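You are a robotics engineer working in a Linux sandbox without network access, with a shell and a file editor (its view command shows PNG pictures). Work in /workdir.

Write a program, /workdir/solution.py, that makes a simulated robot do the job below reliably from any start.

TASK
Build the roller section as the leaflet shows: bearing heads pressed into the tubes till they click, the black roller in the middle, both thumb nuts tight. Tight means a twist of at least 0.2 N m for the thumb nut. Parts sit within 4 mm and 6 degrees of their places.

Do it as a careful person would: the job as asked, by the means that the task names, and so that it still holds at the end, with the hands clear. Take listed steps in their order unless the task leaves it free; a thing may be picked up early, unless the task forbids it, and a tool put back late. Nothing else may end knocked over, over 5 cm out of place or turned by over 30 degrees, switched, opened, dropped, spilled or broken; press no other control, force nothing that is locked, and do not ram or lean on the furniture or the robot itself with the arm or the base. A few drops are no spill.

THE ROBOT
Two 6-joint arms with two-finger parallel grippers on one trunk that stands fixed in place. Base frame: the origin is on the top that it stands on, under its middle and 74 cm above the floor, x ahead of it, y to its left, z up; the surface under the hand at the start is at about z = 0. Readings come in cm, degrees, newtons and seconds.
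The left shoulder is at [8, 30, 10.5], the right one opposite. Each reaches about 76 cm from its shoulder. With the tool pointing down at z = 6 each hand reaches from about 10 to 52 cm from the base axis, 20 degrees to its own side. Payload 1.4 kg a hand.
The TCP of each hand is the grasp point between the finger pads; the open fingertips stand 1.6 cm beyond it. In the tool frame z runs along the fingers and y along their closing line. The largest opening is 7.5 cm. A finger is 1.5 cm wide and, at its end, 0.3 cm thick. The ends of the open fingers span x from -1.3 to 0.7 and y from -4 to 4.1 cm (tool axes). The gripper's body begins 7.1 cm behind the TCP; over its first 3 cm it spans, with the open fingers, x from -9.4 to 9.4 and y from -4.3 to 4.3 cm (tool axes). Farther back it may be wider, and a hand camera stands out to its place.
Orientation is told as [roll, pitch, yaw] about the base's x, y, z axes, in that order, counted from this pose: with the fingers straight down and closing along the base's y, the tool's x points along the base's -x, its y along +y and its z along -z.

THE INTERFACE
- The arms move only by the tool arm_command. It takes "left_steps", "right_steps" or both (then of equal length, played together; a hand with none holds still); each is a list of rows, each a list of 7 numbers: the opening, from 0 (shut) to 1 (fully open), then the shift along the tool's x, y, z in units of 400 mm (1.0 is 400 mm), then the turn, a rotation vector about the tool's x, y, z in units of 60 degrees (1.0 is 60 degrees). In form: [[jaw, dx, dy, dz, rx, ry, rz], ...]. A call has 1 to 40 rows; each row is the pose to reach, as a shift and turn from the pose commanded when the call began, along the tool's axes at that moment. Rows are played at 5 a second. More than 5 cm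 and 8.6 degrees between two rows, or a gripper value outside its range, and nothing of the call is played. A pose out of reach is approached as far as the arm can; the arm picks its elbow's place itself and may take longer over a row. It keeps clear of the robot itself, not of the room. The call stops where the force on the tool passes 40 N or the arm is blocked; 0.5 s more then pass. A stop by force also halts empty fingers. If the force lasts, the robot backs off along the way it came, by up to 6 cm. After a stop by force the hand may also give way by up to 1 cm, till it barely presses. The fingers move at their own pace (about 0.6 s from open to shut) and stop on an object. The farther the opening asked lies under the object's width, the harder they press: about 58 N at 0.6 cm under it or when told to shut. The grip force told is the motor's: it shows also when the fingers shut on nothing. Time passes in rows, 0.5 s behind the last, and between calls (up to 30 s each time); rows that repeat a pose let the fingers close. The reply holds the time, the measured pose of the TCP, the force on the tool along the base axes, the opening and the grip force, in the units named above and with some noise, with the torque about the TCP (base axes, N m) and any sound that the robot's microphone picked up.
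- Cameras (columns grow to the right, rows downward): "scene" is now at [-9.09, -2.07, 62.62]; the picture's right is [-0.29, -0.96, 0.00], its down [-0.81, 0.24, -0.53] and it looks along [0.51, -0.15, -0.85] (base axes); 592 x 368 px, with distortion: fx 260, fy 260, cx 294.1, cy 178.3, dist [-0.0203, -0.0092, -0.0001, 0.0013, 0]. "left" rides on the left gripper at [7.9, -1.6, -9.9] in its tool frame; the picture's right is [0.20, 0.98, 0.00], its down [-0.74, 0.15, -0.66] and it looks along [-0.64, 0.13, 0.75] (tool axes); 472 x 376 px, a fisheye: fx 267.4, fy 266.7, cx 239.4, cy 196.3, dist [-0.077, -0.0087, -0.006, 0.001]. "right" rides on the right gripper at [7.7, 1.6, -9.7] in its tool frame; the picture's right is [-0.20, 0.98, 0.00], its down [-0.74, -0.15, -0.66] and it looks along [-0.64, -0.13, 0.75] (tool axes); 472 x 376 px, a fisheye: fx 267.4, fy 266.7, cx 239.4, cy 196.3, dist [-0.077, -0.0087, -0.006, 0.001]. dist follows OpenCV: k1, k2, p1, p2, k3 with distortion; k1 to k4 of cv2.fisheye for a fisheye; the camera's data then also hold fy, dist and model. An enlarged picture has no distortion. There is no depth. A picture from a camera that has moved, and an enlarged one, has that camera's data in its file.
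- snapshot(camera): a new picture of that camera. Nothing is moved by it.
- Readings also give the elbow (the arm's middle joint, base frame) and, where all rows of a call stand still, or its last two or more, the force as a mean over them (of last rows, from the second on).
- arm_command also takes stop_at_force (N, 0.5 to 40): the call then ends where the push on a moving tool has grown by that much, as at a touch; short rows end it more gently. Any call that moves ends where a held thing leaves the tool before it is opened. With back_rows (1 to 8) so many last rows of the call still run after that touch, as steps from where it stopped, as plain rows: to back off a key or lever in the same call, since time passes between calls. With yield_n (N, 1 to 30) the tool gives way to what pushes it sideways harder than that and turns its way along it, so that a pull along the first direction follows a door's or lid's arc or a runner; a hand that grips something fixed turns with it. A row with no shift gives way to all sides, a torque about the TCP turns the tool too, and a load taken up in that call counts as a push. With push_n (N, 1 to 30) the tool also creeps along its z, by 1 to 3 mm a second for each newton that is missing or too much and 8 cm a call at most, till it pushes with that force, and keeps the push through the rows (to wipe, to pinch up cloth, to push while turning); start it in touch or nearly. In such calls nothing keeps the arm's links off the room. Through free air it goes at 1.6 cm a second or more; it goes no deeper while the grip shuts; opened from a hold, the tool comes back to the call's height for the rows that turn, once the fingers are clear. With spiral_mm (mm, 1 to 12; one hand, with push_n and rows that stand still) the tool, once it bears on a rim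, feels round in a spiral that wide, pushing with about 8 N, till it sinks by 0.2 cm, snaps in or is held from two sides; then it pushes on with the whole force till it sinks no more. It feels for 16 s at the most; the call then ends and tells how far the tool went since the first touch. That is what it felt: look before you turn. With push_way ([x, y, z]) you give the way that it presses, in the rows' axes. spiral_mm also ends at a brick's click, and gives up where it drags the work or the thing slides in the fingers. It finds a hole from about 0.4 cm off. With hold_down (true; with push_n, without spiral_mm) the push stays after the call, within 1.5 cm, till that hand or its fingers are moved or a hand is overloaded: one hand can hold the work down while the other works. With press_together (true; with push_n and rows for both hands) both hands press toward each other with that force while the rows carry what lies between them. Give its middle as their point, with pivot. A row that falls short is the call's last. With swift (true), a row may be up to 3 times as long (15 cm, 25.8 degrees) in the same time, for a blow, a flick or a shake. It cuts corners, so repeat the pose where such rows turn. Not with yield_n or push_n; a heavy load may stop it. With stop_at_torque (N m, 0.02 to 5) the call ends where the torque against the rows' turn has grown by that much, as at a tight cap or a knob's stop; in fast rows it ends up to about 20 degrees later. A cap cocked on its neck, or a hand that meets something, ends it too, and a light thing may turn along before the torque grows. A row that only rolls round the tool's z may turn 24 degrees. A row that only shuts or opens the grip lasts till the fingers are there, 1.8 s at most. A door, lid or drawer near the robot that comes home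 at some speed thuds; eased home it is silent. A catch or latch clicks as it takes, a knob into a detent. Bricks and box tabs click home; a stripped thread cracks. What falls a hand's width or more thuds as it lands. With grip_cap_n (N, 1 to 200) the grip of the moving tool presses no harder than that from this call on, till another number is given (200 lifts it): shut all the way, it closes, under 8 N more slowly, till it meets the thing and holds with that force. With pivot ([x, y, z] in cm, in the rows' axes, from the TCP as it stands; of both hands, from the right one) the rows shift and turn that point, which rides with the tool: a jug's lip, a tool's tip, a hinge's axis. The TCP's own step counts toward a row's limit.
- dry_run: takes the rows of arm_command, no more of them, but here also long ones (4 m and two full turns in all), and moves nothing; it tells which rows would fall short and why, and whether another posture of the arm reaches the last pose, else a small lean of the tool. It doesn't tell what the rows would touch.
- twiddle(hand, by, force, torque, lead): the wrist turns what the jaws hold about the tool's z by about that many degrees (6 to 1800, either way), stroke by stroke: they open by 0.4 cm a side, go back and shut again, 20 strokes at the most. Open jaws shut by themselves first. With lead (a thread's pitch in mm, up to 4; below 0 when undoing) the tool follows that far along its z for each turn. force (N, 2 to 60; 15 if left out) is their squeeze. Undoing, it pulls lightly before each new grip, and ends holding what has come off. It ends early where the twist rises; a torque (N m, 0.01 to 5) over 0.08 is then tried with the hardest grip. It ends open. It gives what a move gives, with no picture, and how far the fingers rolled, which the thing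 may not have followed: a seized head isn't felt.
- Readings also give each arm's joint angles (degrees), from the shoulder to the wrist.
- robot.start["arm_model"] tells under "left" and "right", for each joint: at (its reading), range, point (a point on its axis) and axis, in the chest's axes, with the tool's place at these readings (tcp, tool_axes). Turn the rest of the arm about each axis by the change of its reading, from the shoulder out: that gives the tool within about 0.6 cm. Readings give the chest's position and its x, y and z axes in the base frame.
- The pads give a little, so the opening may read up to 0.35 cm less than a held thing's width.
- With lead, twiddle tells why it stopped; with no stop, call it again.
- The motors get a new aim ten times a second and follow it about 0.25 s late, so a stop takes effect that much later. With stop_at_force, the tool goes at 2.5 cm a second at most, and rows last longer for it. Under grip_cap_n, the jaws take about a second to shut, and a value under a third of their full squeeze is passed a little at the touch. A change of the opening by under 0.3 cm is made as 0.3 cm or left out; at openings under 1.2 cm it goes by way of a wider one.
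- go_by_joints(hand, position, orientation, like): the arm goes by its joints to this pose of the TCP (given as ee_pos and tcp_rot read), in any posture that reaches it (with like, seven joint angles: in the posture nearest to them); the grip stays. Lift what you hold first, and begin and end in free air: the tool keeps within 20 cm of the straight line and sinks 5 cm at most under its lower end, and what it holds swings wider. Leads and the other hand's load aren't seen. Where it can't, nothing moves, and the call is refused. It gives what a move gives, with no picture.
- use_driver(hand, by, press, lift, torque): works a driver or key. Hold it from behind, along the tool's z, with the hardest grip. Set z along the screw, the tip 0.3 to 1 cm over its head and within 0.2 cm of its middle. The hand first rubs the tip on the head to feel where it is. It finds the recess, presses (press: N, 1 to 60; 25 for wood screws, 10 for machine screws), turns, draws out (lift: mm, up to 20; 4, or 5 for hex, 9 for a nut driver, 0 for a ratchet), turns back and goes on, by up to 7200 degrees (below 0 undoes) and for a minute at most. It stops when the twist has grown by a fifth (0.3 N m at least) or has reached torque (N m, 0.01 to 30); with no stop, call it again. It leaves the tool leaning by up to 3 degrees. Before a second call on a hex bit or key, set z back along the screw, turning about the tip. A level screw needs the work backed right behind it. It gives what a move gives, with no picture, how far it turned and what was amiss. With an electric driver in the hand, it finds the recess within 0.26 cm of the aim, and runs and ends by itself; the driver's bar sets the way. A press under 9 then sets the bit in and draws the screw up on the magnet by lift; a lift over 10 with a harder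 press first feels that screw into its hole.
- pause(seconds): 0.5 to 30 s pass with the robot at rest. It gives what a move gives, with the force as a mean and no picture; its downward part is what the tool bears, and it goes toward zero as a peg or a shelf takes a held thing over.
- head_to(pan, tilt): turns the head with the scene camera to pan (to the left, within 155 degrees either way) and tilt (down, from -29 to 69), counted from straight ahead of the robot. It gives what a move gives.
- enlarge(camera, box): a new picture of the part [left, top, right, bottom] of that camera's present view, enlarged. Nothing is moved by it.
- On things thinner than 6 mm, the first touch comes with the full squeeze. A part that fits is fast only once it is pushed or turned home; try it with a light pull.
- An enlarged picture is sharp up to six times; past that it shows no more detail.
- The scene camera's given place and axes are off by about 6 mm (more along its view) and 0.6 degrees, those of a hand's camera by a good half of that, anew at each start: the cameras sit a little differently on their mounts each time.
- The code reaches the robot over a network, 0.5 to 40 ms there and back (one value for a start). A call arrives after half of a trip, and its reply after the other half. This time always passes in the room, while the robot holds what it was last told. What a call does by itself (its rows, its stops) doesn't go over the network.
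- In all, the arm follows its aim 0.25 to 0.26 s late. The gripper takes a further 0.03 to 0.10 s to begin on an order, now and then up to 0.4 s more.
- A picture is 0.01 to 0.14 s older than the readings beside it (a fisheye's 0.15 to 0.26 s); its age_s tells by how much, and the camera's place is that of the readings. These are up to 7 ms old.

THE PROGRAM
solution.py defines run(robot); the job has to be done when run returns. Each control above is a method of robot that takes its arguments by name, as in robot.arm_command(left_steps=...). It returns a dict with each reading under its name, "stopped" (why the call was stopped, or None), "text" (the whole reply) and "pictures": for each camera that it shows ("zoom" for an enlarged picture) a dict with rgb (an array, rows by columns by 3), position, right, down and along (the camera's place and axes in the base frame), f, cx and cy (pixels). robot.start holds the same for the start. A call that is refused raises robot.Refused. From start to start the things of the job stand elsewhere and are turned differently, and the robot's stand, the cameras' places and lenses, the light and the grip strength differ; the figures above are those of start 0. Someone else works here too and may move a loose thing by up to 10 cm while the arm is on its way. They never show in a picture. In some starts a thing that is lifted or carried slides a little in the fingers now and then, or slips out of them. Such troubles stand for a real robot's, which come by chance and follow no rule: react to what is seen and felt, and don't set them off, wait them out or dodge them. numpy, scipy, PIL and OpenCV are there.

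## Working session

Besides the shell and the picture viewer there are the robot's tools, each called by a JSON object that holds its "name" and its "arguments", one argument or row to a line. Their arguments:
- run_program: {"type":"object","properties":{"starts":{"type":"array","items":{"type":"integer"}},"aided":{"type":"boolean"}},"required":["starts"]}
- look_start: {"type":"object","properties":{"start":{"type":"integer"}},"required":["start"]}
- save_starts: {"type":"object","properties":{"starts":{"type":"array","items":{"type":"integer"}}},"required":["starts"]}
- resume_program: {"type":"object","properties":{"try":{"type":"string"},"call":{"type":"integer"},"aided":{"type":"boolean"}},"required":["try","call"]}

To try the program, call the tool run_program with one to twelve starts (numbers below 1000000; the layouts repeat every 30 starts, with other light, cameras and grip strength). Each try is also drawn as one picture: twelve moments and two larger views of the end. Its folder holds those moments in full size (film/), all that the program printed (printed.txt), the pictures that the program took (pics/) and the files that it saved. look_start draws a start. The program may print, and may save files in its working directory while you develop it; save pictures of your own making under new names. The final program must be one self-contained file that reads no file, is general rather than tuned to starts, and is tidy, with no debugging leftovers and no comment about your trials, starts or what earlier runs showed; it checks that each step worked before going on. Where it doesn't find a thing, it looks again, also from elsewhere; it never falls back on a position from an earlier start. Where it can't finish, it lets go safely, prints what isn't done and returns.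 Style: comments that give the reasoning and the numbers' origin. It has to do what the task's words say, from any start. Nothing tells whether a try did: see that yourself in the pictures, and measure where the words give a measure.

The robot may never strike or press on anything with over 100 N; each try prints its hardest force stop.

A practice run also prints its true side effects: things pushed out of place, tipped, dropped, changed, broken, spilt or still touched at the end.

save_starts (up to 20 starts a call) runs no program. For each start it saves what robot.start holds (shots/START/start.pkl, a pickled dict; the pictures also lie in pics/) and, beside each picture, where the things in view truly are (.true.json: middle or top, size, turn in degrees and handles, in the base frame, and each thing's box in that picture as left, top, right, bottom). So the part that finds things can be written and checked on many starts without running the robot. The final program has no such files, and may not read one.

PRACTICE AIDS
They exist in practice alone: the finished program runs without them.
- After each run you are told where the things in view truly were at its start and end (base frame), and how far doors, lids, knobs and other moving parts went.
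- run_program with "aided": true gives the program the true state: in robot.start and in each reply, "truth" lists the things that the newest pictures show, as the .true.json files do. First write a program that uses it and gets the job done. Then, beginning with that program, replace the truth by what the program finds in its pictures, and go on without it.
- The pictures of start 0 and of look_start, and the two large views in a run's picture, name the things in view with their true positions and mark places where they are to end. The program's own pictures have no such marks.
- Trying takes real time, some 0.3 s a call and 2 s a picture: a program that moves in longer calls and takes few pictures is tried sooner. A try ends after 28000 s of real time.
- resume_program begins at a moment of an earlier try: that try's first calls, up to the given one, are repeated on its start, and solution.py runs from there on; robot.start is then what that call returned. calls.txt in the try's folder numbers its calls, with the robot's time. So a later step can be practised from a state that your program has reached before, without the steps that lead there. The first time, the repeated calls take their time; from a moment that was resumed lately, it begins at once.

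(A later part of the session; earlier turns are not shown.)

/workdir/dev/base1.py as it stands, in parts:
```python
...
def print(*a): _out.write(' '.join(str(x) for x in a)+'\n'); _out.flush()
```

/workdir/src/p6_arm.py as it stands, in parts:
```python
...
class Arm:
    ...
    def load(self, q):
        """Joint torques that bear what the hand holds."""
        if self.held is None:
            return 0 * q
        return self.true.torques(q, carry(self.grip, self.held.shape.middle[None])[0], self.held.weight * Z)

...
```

View /workdir/tmp/m.png

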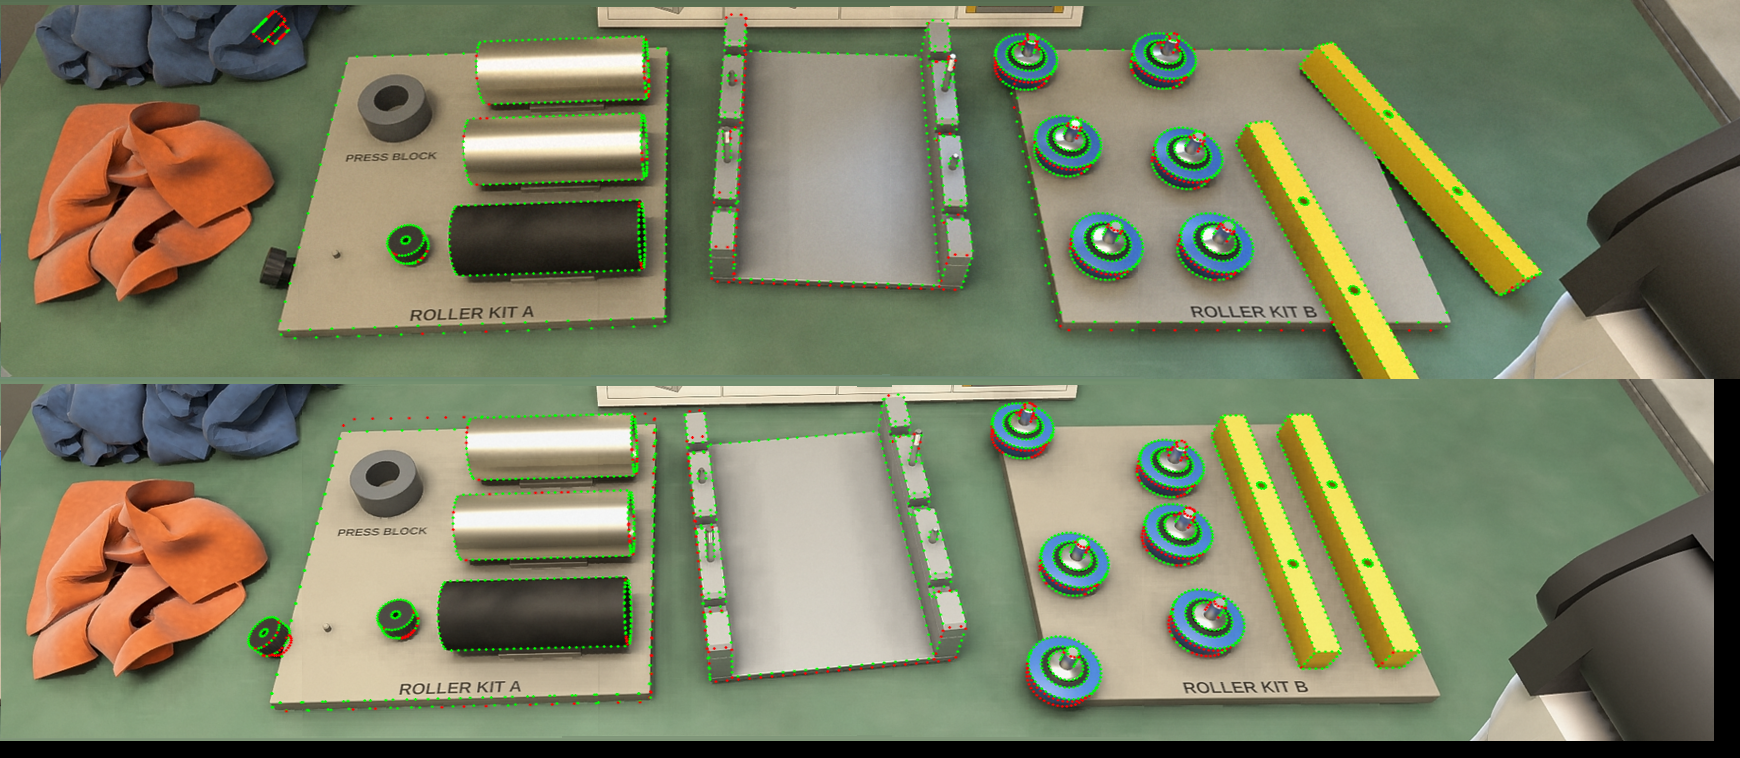

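```bash
cd /workdir; ls runs/011_start0/pics | grep png | head -16 | tr '\n' ' '; head -20 runs/011_start0/calls.txt | cut -c1-150; python - <<'E'
import pickle
d=pickle.load(open('runs/011_start0/dbg.pkl','rb'))
print([(i,l[0]) for i,l in enumerate(d['log'][:22])])
print(d['log'][17][2]['text']); print(d['log'][3][2]['text'])
print([t for t in d['extra']['truth'] if t['name'] in('leaflet','tube board') or 'wiper' in t['name']])
print('truth' in d['log'][17][2], len(d['log'][17][2].get('truth',[])))
E
```

```text
000_left.png 000_right.png 000_scene.png 002_scene.png 008_zoom.png 009_zoom.png 010_zoom.png 011_zoom.png 012_zoom.png 013_zoom.png 014_zoom.png 015_zoom.png 016_scene.png 021_left.png 023_left.png 025_left.png 1 1.2 s head_to
2 1.2 s snapshot
3 1.9 s go_by_joints
4 5.9 s arm_command
5 6.6 s go_by_joints
6 10.5 s arm_command
7 10.5 s enlarge
8 10.5 s enlarge
9 10.6 s enlarge
10 10.6 s enlarge
11 10.6 s enlarge
12 10.6 s enlarge
13 10.6 s enlarge
14 10.6 s enlarge
15 11.5 s snapshot
16 20.8 s arm_command
17 26.6 s arm_command
18 26.6 s snapshot
19 28.2 s arm_command
20 28.2 s snapshot
[(0, 'start'), (1, 'head_to'), (2, 'snapshot'), (3, 'go_by_joints'), (4, 'arm_command'), (5, 'go_by_joints'), (6, 'arm_command'), (7, 'enlarge'), (8, 'enlarge'), (9, 'enlarge'), (10, 'enlarge'), (11, 'enlarge'), (12, 'enlarge'), (13, 'enlarge'), (14, 'enlarge'), (15, 'snapshot'), (16, 'arm_command'), (17, 'arm_command'), (18, 'snapshot'), (19, 'arm_command'), (20, 'snapshot'), (21, 'arm_command')]
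time_s: 26.6
left_ee_pos: [36.84, -1.79, 17.95]
left_tcp_rot: [-16.1, 9.6, 59.4]
left_contact_force: [-1.5, 2.6, -0.4]
left_moment: [0.05, 0.02, 0.03]
left_grip_width: 7.49
left_finger_force: 0.0
left_joint angles: [37.6, 21.0, 0.0, 71.7, 70.0, 82.8, 99.4]
left_elbow: [15.09, 23.0, 35.19]
right_ee_pos: [-4.08, -65.82, 13.17]
right_tcp_rot: [-0.9, -17.4, -104.1]
right_contact_force: [0.4, -1.0, 1.2]
right_moment: [0.04, -0.01, 0.0]
right_grip_width: 7.49
right_finger_force: 0.0
right_joint angles: [-105.4, 15.4, 0.0, 85.1, 62.1, 90.5, -1.2]
right_elbow: [3.61, -38.71, 36.01]
left joints allow a turn about the tool's z of: [220.0, -10.0]
chest position: [-0.01, 0.01, 10.5]
chest axes: [[1.0, 0.0, 0.0], [0.0, 1.0, 0.0], [0.0, 0.0, 1.0]]
head pan, tilt: [0.1, 55.0]
time_s: 1.9
left_ee_pos: [39.7, 29.49, 10.62]
left_tcp_rot: [-0.6, 0.8, 0.2]
left_contact_force: [-0.1, -0.1, -0.4]
left_moment: [-0.01, -0.02, -0.01]
left_grip_width: 7.49
left_finger_force: 0.1
left_joint angles: [0.5, 25.0, 0.0, 78.3, 77.4, 89.4, 0.7]
left_elbow: [19.2, 29.89, 34.42]
right_ee_pos: [39.77, -29.42, 12.3]
right_tcp_rot: [0.6, 1.0, -0.3]
right_contact_force: [-0.1, -1.0, 0.0]
right_moment: [0.04, 0.02, 0.01]
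right_grip_width: 7.49
right_finger_force: 0.1
right_joint angles: [0.5, 25.7, 0.0, 73.6, 81.7, 89.4, 0.9]
right_elbow: [19.41, -29.9, 34.3]
chest position: [-0.01, 0.01, 10.5]
chest axes: [[1.0, 0.0, 0.0], [0.0, 1.0, 0.0], [0.0, 0.0, 1.0]]
head pan, tilt: [0.1, 55.0]
[]
True 16
```

```bash
cd /workdir; ls; ls src dev tmp runs; wc -l src/*.py dev/*.py; cat mk.sh; cat src/p0_head.py src/p1_geo.py src/p2_shapes.py
```

```text
__pycache__
dev
mk.sh
pics
runs
shots
solution.py
src
start0
tmp
dev:
base0.py
base1.py
cam.py
dbg.py
e1.py
e2.py
e3.py
e4.py
e5.py
e6.py
kin.py
x1.py

runs:
002_start1
003_start0
004_start0
005_start0
006_start0
007_start0
007_start11
007_start5
008_start0
009_start0
009_start5
010_start0
011_start0

src:
p0_head.py
p1_geo.py
p2_shapes.py
p3_vision.py
p4_kin.py
p5_find.py
p6_arm.py
p7_cell.py

tmp:
a1.py
a2.py
a3.py
a4.py
a5.py
a6.py
a7.py
b1.py
b2.py
b3.py
b4.py
b5.py
b6.py
b7.py
b8.py
c1.py
cal0.py
fv.pkl
lib.py
m.png
m2.png
mont.py
ov.pkl
pnp.pkl
pnp2.pkl
tr.py
v.py
w.py
   21 src/p0_head.py
   77 src/p1_geo.py
  168 src/p2_shapes.py
  205 src/p3_vision.py
  107 src/p4_kin.py
   94 src/p5_find.py
  250 src/p6_arm.py
  134 src/p7_cell.py
   31 dev/base0.py
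   57 dev/base1.py
   32 dev/cam.py
   42 dev/dbg.py
   21 dev/e1.py
   25 dev/e2.py
   22 dev/e3.py
   24 dev/e4.py
   31 dev/e5.py
   24 dev/e6.py
   35 dev/kin.py
   26 dev/x1.py
 1426 total
#!/bin/bash
# mk.sh main.py : development build
cd /workdir; cat src/p[0-9]*.py "$@" dev/dbg.py > solution.py; python -m py_compile solution.py; wc -l solution.py
"""Build the roller section with two arms.

Lengths are in cm, angles in radians, forces in N. A pose is a 4 x 4 matrix in the base frame.
"""
import copy

import cv2
import numpy as np
from scipy.optimize import least_squares
from scipy.spatial.distance import cdist
from scipy.spatial.transform import Rotation

DEG = np.pi / 180
X, Y, Z = np.eye(3)
RANDOM = np.random.default_rng(0)


class Setback(Exception):
    """A step did not go as planned; it is tried anew from what is seen then."""


# ---------------------------------------------------------------- poses

def pose(place=(0, 0, 0), turn=(0, 0, 0)):
    """Poses from places and rotation vectors; both may be arrays of them."""
    place, turn = np.broadcast_arrays(np.asarray(place, float), np.asarray(turn, float))
    out = np.zeros(place.shape[:-1] + (4, 4))
    out[..., :3, :3] = Rotation.from_rotvec(turn.reshape(-1, 3).copy()).as_matrix().reshape(turn.shape + (3,))
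    out[..., :3, 3] = place
    out[..., 3, 3] = 1
    return out


def spin(axis, angles):
    return pose(turn=np.multiply.outer(angles, axis))


def inverse(T):
    return np.linalg.inv(T)


def carry(T, points):
    """Points (n x 3) given in the frame T, in the outer frame; T may be an array of poses."""
    return points @ np.swapaxes(T[..., :3, :3], -1, -2) + T[..., None, :3, 3]


def rotvec(R):
    return Rotation.from_matrix(R.reshape(-1, 3, 3)).as_rotvec().reshape(R.shape[:-2] + (3,))


def nudged(T, step):
    """T shifted by step[:3] and turned about its own origin by step[3:], in the outer axes."""
    out = pose(turn=step[..., 3:]) @ T
    out[..., :3, 3] = T[..., :3, 3] + step[..., :3]
    return out


def gap(T, base):
    """The step that nudges base to T."""
    turn = rotvec(T[..., :3, :3] @ np.swapaxes(base[..., :3, :3], -1, -2))
    return np.concatenate([T[..., :3, 3] - base[..., :3, 3], turn], -1)


def shifted(T, by):
    return pose(by) @ T


def norm(v):
    return np.sqrt(np.einsum('...i,...i', v, v))


def unit(v):
    return v / (norm(v)[..., None] + 1e-12)


def angle(a, b):
    return np.arccos(np.clip(np.sum(unit(a) * unit(b), -1), -1, 1))


def pointed(T, direction):
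    """T turned the shortest way so that its z axis lies along direction."""
    axis = np.cross(T[:3, 2], direction) + 1e-9 * T[:3, 0]
    return nudged(T, np.r_[0, 0, 0, unit(axis) * angle(T[:3, 2], direction)])


def spread(shift, degrees, axes=None):
    """Covariance of a pose from its standard deviations, along the axes of the pose `axes` if given."""
    cov = np.diag(np.r_[np.broadcast_to(shift, 3), np.broadcast_to(degrees, 3) * DEG] ** 2)
    both = np.kron(np.eye(2), np.eye(3) if axes is None else axes[:3, :3])
    return both @ cov @ both.T


def slopes(function, at, step=1e-4):
    """Jacobian by differences; the derivatives run along the last axis."""
    base = function(at)
    return np.stack([(function(at + step * e) - base) / step for e in np.eye(len(at))], -1)


# ---------------------------------------------------------------- shapes

def box(xs, ys, zs, tint=None):
    low, high = np.array([xs, ys, zs], float).T
    return (low + high) / 2, (high - low) / 2, False, tint


def rod(radius, zs, tint=None, at=(0, 0)):
    return np.r_[at, np.mean(zs)], np.array([radius, radius, (zs[1] - zs[0]) / 2]), True, tint


def circle(count):
    turns = (np.arange(count) + .5) * 2 * np.pi / count
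    return np.c_[np.cos(turns), np.sin(turns), np.zeros(count)]


def between(a, b, pitch):
    """Points about `pitch` apart on a line, leaving out its ends."""
    a, b = np.asarray(a, float), np.asarray(b, float)
    count = max(1, int(round(norm(b - a) / pitch)))
    return a + np.outer((np.arange(count) + .5) / count, b - a)


def box_lines(centre, half):
    return [(centre + half * (a * p + b * q - r), centre + half * (a * p + b * q + r))
            for p, q, r in ((X, Y, Z), (Y, Z, X), (Z, X, Y)) for a in (-1, 1) for b in (-1, 1)]


class Shape:
    """Boxes and upright rods, with the edges that show in a picture: lines, rings and the rods' outlines.

    A ring is (radius, z) about the shape's z axis. Edges are sampled `pitch` apart.
    """

    def __init__(self, solids, rings=(), lines=(), pitch=.5):
        self.solids, self.rings, self.lines, self.pitch = list(solids), list(rings), list(lines), pitch
        self.centres, self.halves, self.round = (np.array([s[i] for s in solids]) for i in range(3))
        points, ways = [np.zeros((0, 3))], [np.zeros((0, 3))]
        for radius, z in rings:
            out = circle(int(2 * np.pi * radius / pitch) + 4)
            points.append(radius * out + z * Z)
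            ways.append(np.cross(Z, out))
        for a, b in lines:
            points.append(between(a, b, pitch))
            ways.append(np.tile(unit(np.subtract(b, a)), (len(points[-1]), 1)))
        self.points, self.ways = np.vstack(points), np.vstack(ways)
        patches = [self._surface(*solid[:3]) for solid in solids]
        self.skin = np.vstack(patches)
        self.tints = np.repeat([solid[3] for solid in solids], [len(p) for p in patches])
        self.low, self.high = (self.centres - self.halves).min(0), (self.centres + self.halves).max(0)
        self.middle, self.size = (self.low + self.high) / 2, norm(self.high - self.low)

    def _surface(self, centre, half, is_round):
        pitch = 2 * self.pitch
        if is_round:
            out = half[0] * circle(int(2 * np.pi * half[0] / pitch) + 3)
            rims = [out + z for z in between(-half * Z, half * Z, pitch)]
            return centre + np.vstack(rims + [.85 * out + side * half * Z for side in (-1, 1)])
        faces = [side * half * r + a + between(-half * q, half * q, pitch)
                 for p, q, r in ((X, Y, Z), (Y, Z, X), (Z, X, Y)) for side in (-1, 1)
                 for a in between(-half * p, half * p, pitch)]
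        return centre + np.vstack(faces)

    def distance(self, points):
        """Signed distance of points, given in the shape's frame."""
        best = np.inf
        for centre, half, is_round, _ in self.solids:
            d = np.abs(points - centre)
            if is_round:
                d = np.stack([np.hypot(d[..., 0], d[..., 1]), d[..., 2]], -1) - half[1:]
            else:
                d = d - half
            best = np.minimum(best, norm(np.maximum(d, 0)) + np.minimum(d.max(-1), 0))
        return best

    def hides(self, eye, points, shrink=.02):
        """Whether the shape stands between the eye and each point."""
        start, half = eye - self.centres, np.maximum(self.halves - shrink, .01)
        way = (points - eye)[:, None] + 1e-9
        ends = (np.stack([-half, half])[:, None] - start) / way
        enter, leave = ends.min(0).max(-1), ends.max(0).min(-1)
        a, b = (way[..., :2] ** 2).sum(-1), (way[..., :2] * start[:, :2]).sum(-1)
        root = np.sqrt(np.maximum(b * b - a * ((start[:, :2] ** 2).sum(-1) - half[:, 0] ** 2), 0))
        enter = np.where(self.round, np.maximum(enter, (-b - root) / a), enter)
        leave = np.where(self.round, np.minimum(leave, (-b + root) / a), leave)
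        return (np.maximum(enter, 0) < np.minimum(leave, 1)).any(1)

    def outline(self, eye):
        """Points and directions of the edges that the shape itself does not hide from the eye."""
        points, ways = [self.points], [self.ways]
        for centre, half in zip(self.centres[self.round], self.halves[self.round]):
            toward = (eye - centre) * (X + Y)
            if norm(toward) > 1.5 * half[0]:
                near = half[0] / norm(toward)
                for side in (-1, 1):
                    foot = centre + half[0] * (near * unit(toward)
                                               + side * np.sqrt(1 - near ** 2) * np.cross(Z, unit(toward)))
                    points.append(between(foot - half * Z, foot + half * Z, self.pitch))
                    ways.append(np.tile(Z, (len(points[-1]), 1)))
        points, ways = np.vstack(points), np.vstack(ways)
        keep = ~self.hides(eye, points) & (np.abs(np.sum(ways * unit(points - eye), 1)) < .95)
        return points[keep], ways[keep]


# The kit's measures, taken from enlarged pictures of its parts.
# Frame: x runs along its walls; it is the same when turned by half a turn.
WALL_TOP, WALL_IN, WALL_OUT, FRAME_END, FEET, PLATE = 5.0, 7.4, 9.0, 11.25, .28, .8
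NOTCH_PITCH, NOTCH_HALF, NOTCH_FLOOR, NOTCH_BEVEL = 7.5, .55, 3.6, .3
STUD, STUD_TOP, PIN_TOP = np.array([3.75, -8.2, 0]), 8.7, 6.45


def frame_shape():
    profile = [(-FRAME_END, FEET), (-FRAME_END, WALL_TOP)]
    for middle in NOTCH_PITCH * np.arange(-1, 2):
        flank = [(NOTCH_HALF + NOTCH_BEVEL, WALL_TOP), (NOTCH_HALF, WALL_TOP - NOTCH_BEVEL), (NOTCH_HALF, NOTCH_FLOOR)]
        profile += [(middle - x, z) for x, z in flank] + [(middle + x, z) for x, z in flank[::-1]]
    profile += [(FRAME_END, WALL_TOP), (FRAME_END, FEET)]
    length = (-FRAME_END, FRAME_END)
    solids, lines = [box(length, (-WALL_OUT, WALL_OUT), (FEET, PLATE), 'plain')], []
    for side in (-1, 1):
        across = sorted((side * WALL_IN, side * WALL_OUT))
        solids.append(box(length, across, (FEET, NOTCH_FLOOR), 'plain'))
        for middle in NOTCH_PITCH * np.arange(-1.5, 2):
            ends = middle + np.array([-1, 1]) * (NOTCH_PITCH / 2 - NOTCH_HALF)
            solids.append(box(np.clip(ends, *length), across, (NOTCH_FLOOR, WALL_TOP - NOTCH_BEVEL)))
            ends -= np.array([-1, 1]) * NOTCH_BEVEL
            solids.append(box(np.clip(ends, *length), across, (WALL_TOP - NOTCH_BEVEL, WALL_TOP), 'plain'))
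        solids.append(rod(.28, (WALL_TOP, STUD_TOP), at=side * STUD[:2]))
        solids.append(rod(.3, (WALL_TOP, PIN_TOP - .2), at=side * STUD[:2] * (-1, 1)))
        for y in across:
            lines += [((a[0], y, a[1]), (b[0], y, b[1])) for a, b in zip(profile, profile[1:])]
        lines += [((x, across[0], z), (x, across[1], z)) for x, z in profile[1:-1]]
        lines += [((-FRAME_END, side * y, z), (FRAME_END, side * y, z)) for y, z in ((WALL_OUT, FEET), (WALL_IN, PLATE))]
        lines += [((side * FRAME_END, -y, z), (side * FRAME_END, y, z)) for y, z in ((WALL_OUT, FEET), (WALL_IN, PLATE))]
    return Shape(solids, lines=lines, pitch=.8)


FRAME = frame_shape()
# Head: z runs from the plug to the axle, from the face of the flange that meets the tube.
PLUG, FLANGE, HUB_TOP, AXLE_TOP, AXLE_RADIUS = 1.25, .35, .85, 2.6, .5
HEAD = Shape([rod(2.5, (0, FLANGE), 'blue'), rod(2.25, (-PLUG, 0), 'blue'), rod(1.18, (FLANGE, FLANGE + .32)),
              rod(AXLE_RADIUS, (HUB_TOP, AXLE_TOP - .1))],
             rings=[(2.5, 0), (2.5, FLANGE), (2.25, -PLUG), (1.63, FLANGE + .08), (1.18, FLANGE + .32), (.41, AXLE_TOP)], pitch=.35)
TUBE_RADIUS, TUBE_END = 2.5, 6.5


def tube_shape(tint):
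    return Shape([rod(TUBE_RADIUS, (-TUBE_END, TUBE_END), tint)],
                 rings=[(r, z) for r in (TUBE_RADIUS, 2.3) for z in (-TUBE_END, TUBE_END)])


STEEL_TUBE, BLACK_TUBE = tube_shape('plain'), tube_shape('dark')
# Guide: z runs along it, x along its two holes.
GUIDE_HALF = np.array([1.2, .9, 11.25])
GUIDE = Shape([box(*np.outer(GUIDE_HALF, (-1, 1)), 'yellow')], lines=box_lines(np.zeros(3), GUIDE_HALF) + [
    (centre + .35 * a[[2, 0, 1]], centre + .35 * b[[2, 0, 1]])
    for centre in (x * X + z * Z for x in (-1.2, 1.2) for z in (-3.75, 3.75))
    for a, b in zip(circle(10), np.roll(circle(10), 1, 0))])
# Nut: z runs from its collar to its knurled head, from the collar's face.
NUT_RADIUS, NUT_COLLAR, NUT_TOP = 1.32, .7, 1.8
NUT = Shape([rod(NUT_RADIUS, (NUT_COLLAR, NUT_TOP), 'dark'), rod(.9, (0, NUT_COLLAR), 'dark')],
            rings=[(NUT_RADIUS, NUT_COLLAR), (NUT_RADIUS, NUT_TOP), (.9, 0), (.3, 0), (.3, NUT_TOP)], pitch=.25)
BOARD_TOP = 1.2
BOARD = Shape([box((-13, 13), (-13.5, 13.5), (0, BOARD_TOP), 'plain')],
              lines=box_lines(BOARD_TOP / 2 * Z, np.array([13, 13.5, BOARD_TOP / 2])), pitch=1.5)
BLOCK = Shape([rod(2.5, (0, 2.4), 'plain')], rings=[(2.5, 0), (2.5, 2.4), (1.3, 2.4)])
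```

```bash
cd /workdir; cat src/p3_vision.py src/p4_kin.py
```

```text
# ---------------------------------------------------------------- pictures

def camera_pose(picture):
    T = pose(picture['position'])
    T[:3, :3] = Rotation.from_matrix(np.array([picture[k] for k in ('right', 'down', 'along')]).T).as_matrix()
    return T


class Lens:
    """Maps points in a camera's frame to pixels."""

    def __init__(self, picture):
        self.focal = np.array([picture['f'], picture.get('fy', picture['f'])])
        self.centre = np.array([picture['cx'], picture['cy']])
        self.dist = picture.get('dist')
        self.fisheye = picture.get('model') == 'fisheye'
        self.size = np.array(picture['rgb'].shape[1::-1])

    def pixels(self, points):
        flat = points[..., :2] / np.maximum(points[..., 2:], .1)
        radius = norm(flat)[..., None] + 1e-9
        if self.fisheye:
            off = np.arctan(radius)
            flat = flat * off * np.polyval([*self.dist[::-1], 1], off * off) / radius
        elif self.dist is not None:
            flat = flat * np.polyval([self.dist[1], self.dist[0], 1], np.minimum(radius, 2) ** 2)
        return flat * self.focal + self.centre

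    def covers(self, pixels, rim=4):
        inside = ((pixels > rim) & (pixels < self.size - 1 - rim)).all(-1)
        # The fisheye's picture ends in a circle of about 255 px.
        return inside & (norm(pixels - self.centre) < 245) if self.fisheye else inside


class View:
    """A picture with the true pose of its camera, prepared for matching edges and colours."""
    BINS = 8

    def __init__(self, picture, T, balls=np.zeros((0, 4))):
        self.lens, self.T, self.balls, self.rgb = Lens(picture), T, balls, picture['rgb']
        red, green, blue = cv2.split(cv2.GaussianBlur(self.rgb.astype(np.float32), (0, 0), 1.2) + 8)
        grey = (red + green + blue) / 3
        # Ratios, so that neither the light's strength nor a shadow matters much.
        self.colours = {'blue': (blue > 1.45 * red) & (blue > 1.12 * green),
                        'yellow': (red > 1.7 * blue) & (green > 1.5 * blue) & (green > .62 * red),
                        'dark': grey < .62 * np.median(grey)}
        self.colours['plain'] = (green < 1.07 * np.maximum(red, blue)) & ~self.colours['blue'] & ~self.colours['yellow']
        # Colour counts extra: grey metal and the green top can be equally bright.
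        planes = cv2.GaussianBlur(self.rgb.astype(np.float32), (0, 0), .8)
        planes += .6 * (planes - planes.mean(2, keepdims=True))
        self.dx, self.dy = (cv2.Sobel(planes, cv2.CV_32F, i, 1 - i) / 8 for i in (1, 0))
        xx, yy, xy = (np.einsum('ijk,ijk->ij', a, b) for a, b in ((self.dx,) * 2, (self.dy,) * 2, (self.dx, self.dy)))
        strength = np.sqrt((xx + yy + np.hypot(xx - yy, 2 * xy)) / 2)
        self.faint = 2.2 * max(np.percentile(strength, 35), .6)
        facing = np.arctan2(2 * xy, xx - yy) / 2
        edges = cv2.Canny(*((20 * strength * f(facing)).astype(np.int16) for f in (np.cos, np.sin)),
                          20 * self.faint, 32 * self.faint, L2gradient=True) > 0
        bins = facing * self.BINS / np.pi
        self.to_edge = np.stack([cv2.distanceTransform(
            np.uint8(~edges | (np.abs((bins - k + self.BINS / 2) % self.BINS - self.BINS / 2) > .9)), cv2.DIST_L2, 3)
            for k in range(self.BINS)])

    def project(self, T, points):
        return self.lens.pixels(carry(inverse(self.T) @ T, points))

    def scale(self, T):
        """Pixels per cm at T."""
        return self.lens.focal[0] / norm(T[:3, 3] - self.T[:3, 3])

    def shows(self, T, points, others, near=False):
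        """Which points are in the picture and hidden neither by the arms nor by other things."""
        eye, world = self.T[:3, 3], carry(T, points)
        keep = self.lens.covers(self.project(T, points))
        reach, centres = norm(world - eye), self.balls[:, :3] - eye
        along = unit(world - eye) @ centres.T
        keep &= ~((norm(centres) ** 2 - along ** 2 < (1.4 * self.balls[:, 3]) ** 2)
                  & (along > 2 * self.balls[:, 3]) & (along < reach[:, None])).any(1)
        for other in others:
            local = carry(inverse(other.T), np.vstack([eye, world]))
            keep &= ~other.shape.hides(local[0], local[1:], shrink=-.1 if near else .1)
        return keep

    def edges(self, shape, T, others=(), hidden=False):
        """The edge points of a shape at T that should show, and their normals in the picture."""
        points, ways = shape.outline((inverse(T) @ self.T)[:3, 3])
        keep = slice(None) if hidden else self.shows(T, points, others)
        along = unit(self.project(T, points[keep] + .01 * ways[keep]) - self.project(T, points[keep]))
        return points[keep], along[:, ::-1] * (1, -1)

    def patches(self, shape, T, others=(), hidden=False):
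        """The points on the coloured faces of a shape at T that should show, and their colours."""
        eye = (inverse(T) @ self.T)[:3, 3]
        pick = np.flatnonzero(shape.tints.astype(bool))
        pick = pick[::1 + len(pick) // 200]
        pick = pick[~shape.hides(eye, shape.skin[pick] + .05 * unit(eye - shape.skin[pick]), shrink=0)]
        if not hidden:
            pick = pick[self.shows(T, shape.skin[pick], others)]
        return shape.skin[pick], shape.tints[pick]

    def sample(self, maps, pixels, *first):
        u, v = (np.clip(np.rint(pixels[..., i]).astype(int), 0, self.lens.size[i] - 1) for i in (0, 1))
        return maps[(*first, v, u)]

    def bins(self, normals):
        return np.rint(np.arctan2(normals[:, 1], normals[:, 0]) * self.BINS / np.pi).astype(int) % self.BINS

    def colour_share(self, T, points, tints):
        pixels = self.project(T, points)
        return sum(self.sample(self.colours[tint], pixels[..., tints == tint, :]).sum(-1)
                   for tint in set(tints)) / max(len(tints), 1)

    def offsets(self, pixels, normals, reach):
        """How far along its normal each point lies from the nearest edge of its direction; 99 with none in reach."""
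        steps = np.arange(-np.ceil(reach) - 1, np.ceil(reach) + 2)
        where = (pixels[:, None] + steps[:, None] * normals[:, None]).astype(np.float32)
        dx, dy = (cv2.remap(d, where, None, cv2.INTER_CUBIC) for d in (self.dx, self.dy))
        nx, ny = normals.T[:, :, None, None]
        across, along = norm(dx * nx + dy * ny), norm(dy * nx - dx * ny)
        before, here, after = across[:, :-2], across[:, 1:-1], across[:, 2:]
        peak = (here >= before) & (here > after) & (here > self.faint) & (along[:, 1:-1] < .6 * here)
        peak &= here > .25 * across.max(1, keepdims=True)
        found = np.where(peak, steps[1:-1] + .5 * (after - before) / np.maximum(2 * here - before - after, 1e-6), 99)
        return found[np.arange(len(found)), np.abs(found).argmin(1)]


class Sight:
    """A shape's pose as fitted to a picture, with its covariance and the share of edges and colours that agree."""

    def __init__(self, T, cov, edges=0., colour=0., count=0):
        self.T, self.cov, self.edges, self.colour, self.count = T, cov, edges, colour, count
        self.score = edges + .5 * colour


def sensitivity(view, T, points, normals):
    """Pixels that each edge point moves along its normal for a step of the pose."""
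    moved = view.project(nudged(T, np.vstack([np.zeros(6), 1e-4 * np.eye(6)])), points)
    return np.einsum('kni,ni->nk', moved[1:] - moved[0], normals) / 1e-4


def anneal(view, shape, guess, cov, others):
    """Search the poses that cov allows for the one whose edges and colours match best, from coarse to fine."""
    root = np.linalg.cholesky(cov)
    blur = max(view.scale(guess) * shape.size / 40, 1.5)
    crowd, best = None, guess
    while True:
        points, normals = view.edges(shape, best, others)
        if len(points) < 8:
            return best
        pick = RANDOM.permutation(len(points))[:90]
        points, normals = points[pick], normals[pick]
        patch, tints = (a[::3] for a in view.patches(shape, best, others))
        # Steps are drawn so that each moves the edges by about the present blur.
        effect = sensitivity(view, best, points, normals) @ root / blur
        stiffness = np.eye(6) + effect.T @ effect / len(points)
        if crowd is None:
            crowd = RANDOM.normal(size=(int(np.clip(60 * np.sqrt(np.linalg.det(stiffness)), 200, 12000)), 6))
            crowd[0] = 0
        else:
            steps = RANDOM.normal(size=(400, 6)) @ np.linalg.cholesky(np.linalg.inv(stiffness)).T
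            crowd = np.vstack([crowd, crowd[RANDOM.integers(len(crowd), size=400)] + .6 * steps])
        poses = nudged(guess, crowd @ root.T)
        near = view.sample(view.to_edge, view.project(poses, points), view.bins(normals))
        merit = (1 / (1 + (near / blur) ** 2)).mean(1) + .4 * view.colour_share(poses, patch, tints)
        order = np.argsort(.002 * norm(crowd) ** 2 - merit)
        crowd, best = crowd[order[:25]], poses[order[0]]
        if blur < 1.2:
            return best
        blur *= .78


def fit(view, shape, guess, cov, others=(), search=True):
    """The most likely pose of a shape in a view, given a guess with its covariance."""
    T = anneal(view, shape, guess, cov, others) if search else guess
    prior = np.linalg.inv(cov)
    # Edges are found to about 0.4 px, and the shapes are true to about 0.015 cm.
    noise = np.hypot(.4, .015 * view.scale(T))
    for width in noise * np.array([4, 3, 2.5, 2, 2, 2]):
        points, normals = view.edges(shape, T, others)
        if len(points) < 8:
            return Sight(guess, cov)
        miss = view.offsets(view.project(T, points), normals, 2 * width)
        effect = sensitivity(view, T, points, normals)
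        # Neighbouring points err together, so all of them count as 30 at the most.
        weight = np.maximum(1 - (miss / (2 * width)) ** 2, 0) ** 2 * min(1, 30 / len(points)) / noise ** 2
        known = prior + effect.T @ (weight[:, None] * effect)
        T = nudged(T, np.linalg.solve(known, effect.T @ (weight * miss) - prior @ gap(T, guess)))
    return Sight(T, np.linalg.inv(known), np.mean(1 / (1 + (miss / (2 * noise)) ** 4)),
                 view.colour_share(T, *view.patches(shape, T, others)), len(points))


def stitched(tiles, focal=1000):
    """One picture from enlarged tiles that share a camera pose."""
    lenses = [Lens(tile) for tile in tiles]
    corners = np.array([(np.array([(0, 0), lens.size - 1]) - lens.centre) / lens.focal for lens in lenses]) * focal
    centre = -np.floor(corners.min((0, 1)))
    size = np.ceil(corners.max((0, 1)) + centre).astype(int)
    rgb = np.zeros((size[1], size[0], 3), np.uint8)
    for border in (cv2.BORDER_REPLICATE, cv2.BORDER_TRANSPARENT):
        for tile, lens in zip(tiles, lenses):
            grow = focal / lens.focal
            cv2.warpAffine(np.ascontiguousarray(tile['rgb']), np.c_[np.diag(grow), centre - grow * lens.centre],
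                           tuple(size), rgb, cv2.INTER_CUBIC, border)
    return {'rgb': rgb, 'f': focal, 'cx': centre[0], 'cy': centre[1]}


# ---------------------------------------------------------------- an arm's geometry

JOINTS = [0, 1, 3, 4, 5, 6]     # the third of the seven readings is no joint
STRETCHED = np.array([0, 0, 90, 0, 90, 0]) * DEG    # readings with the upper arm upright and all else level
AXES = np.array([Z, Y, Y, Y, Z, X])
LEVEL_TOOL = spin(Y, 90 * DEG)
OPEN = 7.5


def finger_balls():
    """Balls (x, y, z, radius) that fill one finger, y counted from its pad; a wedge that widens toward -x."""
    balls = []
    for z in (1.3, .8, .3, -.3, -1., -1.7, -2.6, -3.6, -4.7, -5.8, -6.8):
        radius = np.interp(z, (-6.8, -1.6, 1.4), (1.35, .33, .16))
        back = np.interp(z, (-6.8, -3.8, -1.6, 0, 1.4), (-9.4, -4.6, -2.3, -1.2, -.65))
        count = int(np.ceil((.7 - back) / max(2 * radius, .55)))
        balls += [(x, radius, z, radius) for x in np.linspace(back + radius, .7 - radius, count)]
    return np.array(balls)


FINGER = finger_balls()
PALM = np.array([(x, y, -8.4, 1.4) for x in np.linspace(-8.2, -.4, 4) for y in np.linspace(-3.1, 3.1, 4)]
                + [(-4.4, 0, -12, 3.3), (-4.4, 0, -15.5, 3.6), (-8, 0, -11.5, 2.)])


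class Chain:
    """Closed-form kinematics of an arm: a waist, three parallel hinges, a side swing and a roll."""

    def __init__(self, start, hand):
        model = start['arm_model'][hand]
        points = np.vstack([np.array(model['point'])[JOINTS], model['tcp']]) + start['chest position']
        axes = unit(np.array(model['axis'])[JOINTS])
        for i, change in enumerate(STRETCHED - np.array(model['at'])[JOINTS] * DEG):
            turn = spin(axes[i], change)
            points[i + 1:] = carry(turn, points[i + 1:] - points[i]) + points[i]
            axes[i + 1:] = carry(turn, axes[i + 1:])
        # The arms mirror each other, so some joints count the other way.
        self.signs = np.sign(np.sum(axes * AXES, 1))
        self.limits = np.sort((np.array(model['range'])[JOINTS] * DEG - STRETCHED[:, None]) * self.signs[:, None])
        self.foot = points[0] * (X + Y)
        wrist = np.array([points[4, 0], points[0, 1], points[3, 2]])
        self.links = np.diff([self.foot, *points[1:4], wrist, points[6]], axis=0) * (X + Z)
        tool = self.tool_reading(start, hand)
        self.mount = inverse(tool) @ camera_pose(start['pictures'][hand])
        eye = self.mount[:3, 3]
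        self.stalk = np.array([(*(eye - 1.2 * self.mount[:3, 2]), 1.7)]
                              + [(*p, .9) for p in between(eye - 2 * Z, (-2, 0, -13), 2.)])

    @staticmethod
    def tool_reading(reply, hand):
        T = pose(reply[hand + '_ee_pos'])
        T[:3, :3] = Rotation.from_euler('xyz', reply[hand + '_tcp_rot'], degrees=True).as_matrix() * (-1, 1, -1)
        return T

    def frames(self, q):
        """The frames behind the six joints, and the tool's."""
        T, out = pose(self.foot), []
        for i, (link, axis) in enumerate(zip([0 * Z, *self.links[:4], 0 * Z], AXES)):
            T = T @ pose(link, np.multiply.outer(q[..., i], axis))
            out.append(T)
        return out + [T @ pose(self.links[4]) @ LEVEL_TOOL]

    def forward(self, q):
        return self.frames(q)[-1]

    def backward(self, T):
        """Joint angles for tool poses, elbow up; NaN out of reach. Limits are not looked at."""
        R = T[..., :3, :3] @ LEVEL_TOOL[:3, :3].T
        wrist = T[..., :3, 3] - R @ self.links[4] - self.foot
        waist = np.arctan2(wrist[..., 1], wrist[..., 0])
        M = spin(Z, -waist)[..., :3, :3] @ R
        pitch = np.arctan2(-M[..., 2, 0], M[..., 0, 0])
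        # In the arm's plane, as complex numbers x - iz, a turn about y is a multiplication.
        shoulder, upper, fore, last = self.links[:4] @ (1, 0, -1j)
        goal = norm(wrist[..., :2]) - 1j * wrist[..., 2] - last * np.exp(1j * pitch) - shoulder
        cosine = (abs(goal) ** 2 - abs(upper) ** 2 - abs(fore) ** 2) / (2 * abs(upper * fore))
        elbow = np.where(abs(cosine) < .995, np.arccos(np.clip(cosine, -1, 1)), np.nan) - np.angle(fore / upper)
        lean = np.angle(goal * np.conj(upper + fore * np.exp(1j * elbow)))
        return np.stack([waist, lean, elbow, pitch - lean - elbow, np.arcsin(np.clip(M[..., 1, 0], -1, 1)),
                         np.arctan2(-M[..., 1, 2], M[..., 1, 1])], -1)

    def slack(self, q):
        """The angle left to the nearest joint limit; negative beyond one."""
        return np.nan_to_num(np.minimum(q - self.limits[:, 0], self.limits[:, 1] - q).min(-1), nan=-9)

    def torques(self, q, point, force, twist=0 * Z):
        """Joint torques (N m) that make the hand exert a twist (N m), and a force at a point of the tool frame."""
        frames = self.frames(q)
        at = carry(frames[6], np.array([point], float))[..., 0, :]
        return np.stack([np.sum(T[..., :3, :3] @ axis * (np.cross((at - T[..., :3, 3]) / 100, force) + twist), -1)
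                         for T, axis in zip(frames, AXES)], -1)

    def hand_balls(self, width):
        finger = FINGER + (0, width / 2, 0, 0)
        return np.vstack([finger, finger * (1, -1, 1, 1), PALM, self.stalk])

    def balls(self, q, width):
        """Balls (x, y, z, radius) that fill the fingers, the palm and the links, in that order."""
        frames = self.frames(q)
        parts = [(frames[6], self.hand_balls(width)),
                 (frames[3], np.array([(0, 0, 0, 4.3), (4, 0, 1, 4), (7.4, 0, 4, 3.8), (7.4, 0, 7, 3.8)])),
                 (frames[2], np.array([(0, 0, 0, 5)] + [(x, 0, 5.5, 4.2) for x in range(3, 23, 4)])),
                 (frames[1], np.array([(0, 0, z, 4.8) for z in range(0, 24, 4)]))]
        return np.concatenate([np.concatenate([carry(T, b[:, :3]), np.broadcast_to(b[:, 3:], q.shape[:-1] + (len(b), 1))], -1)
                               for T, b in parts], -2)
```

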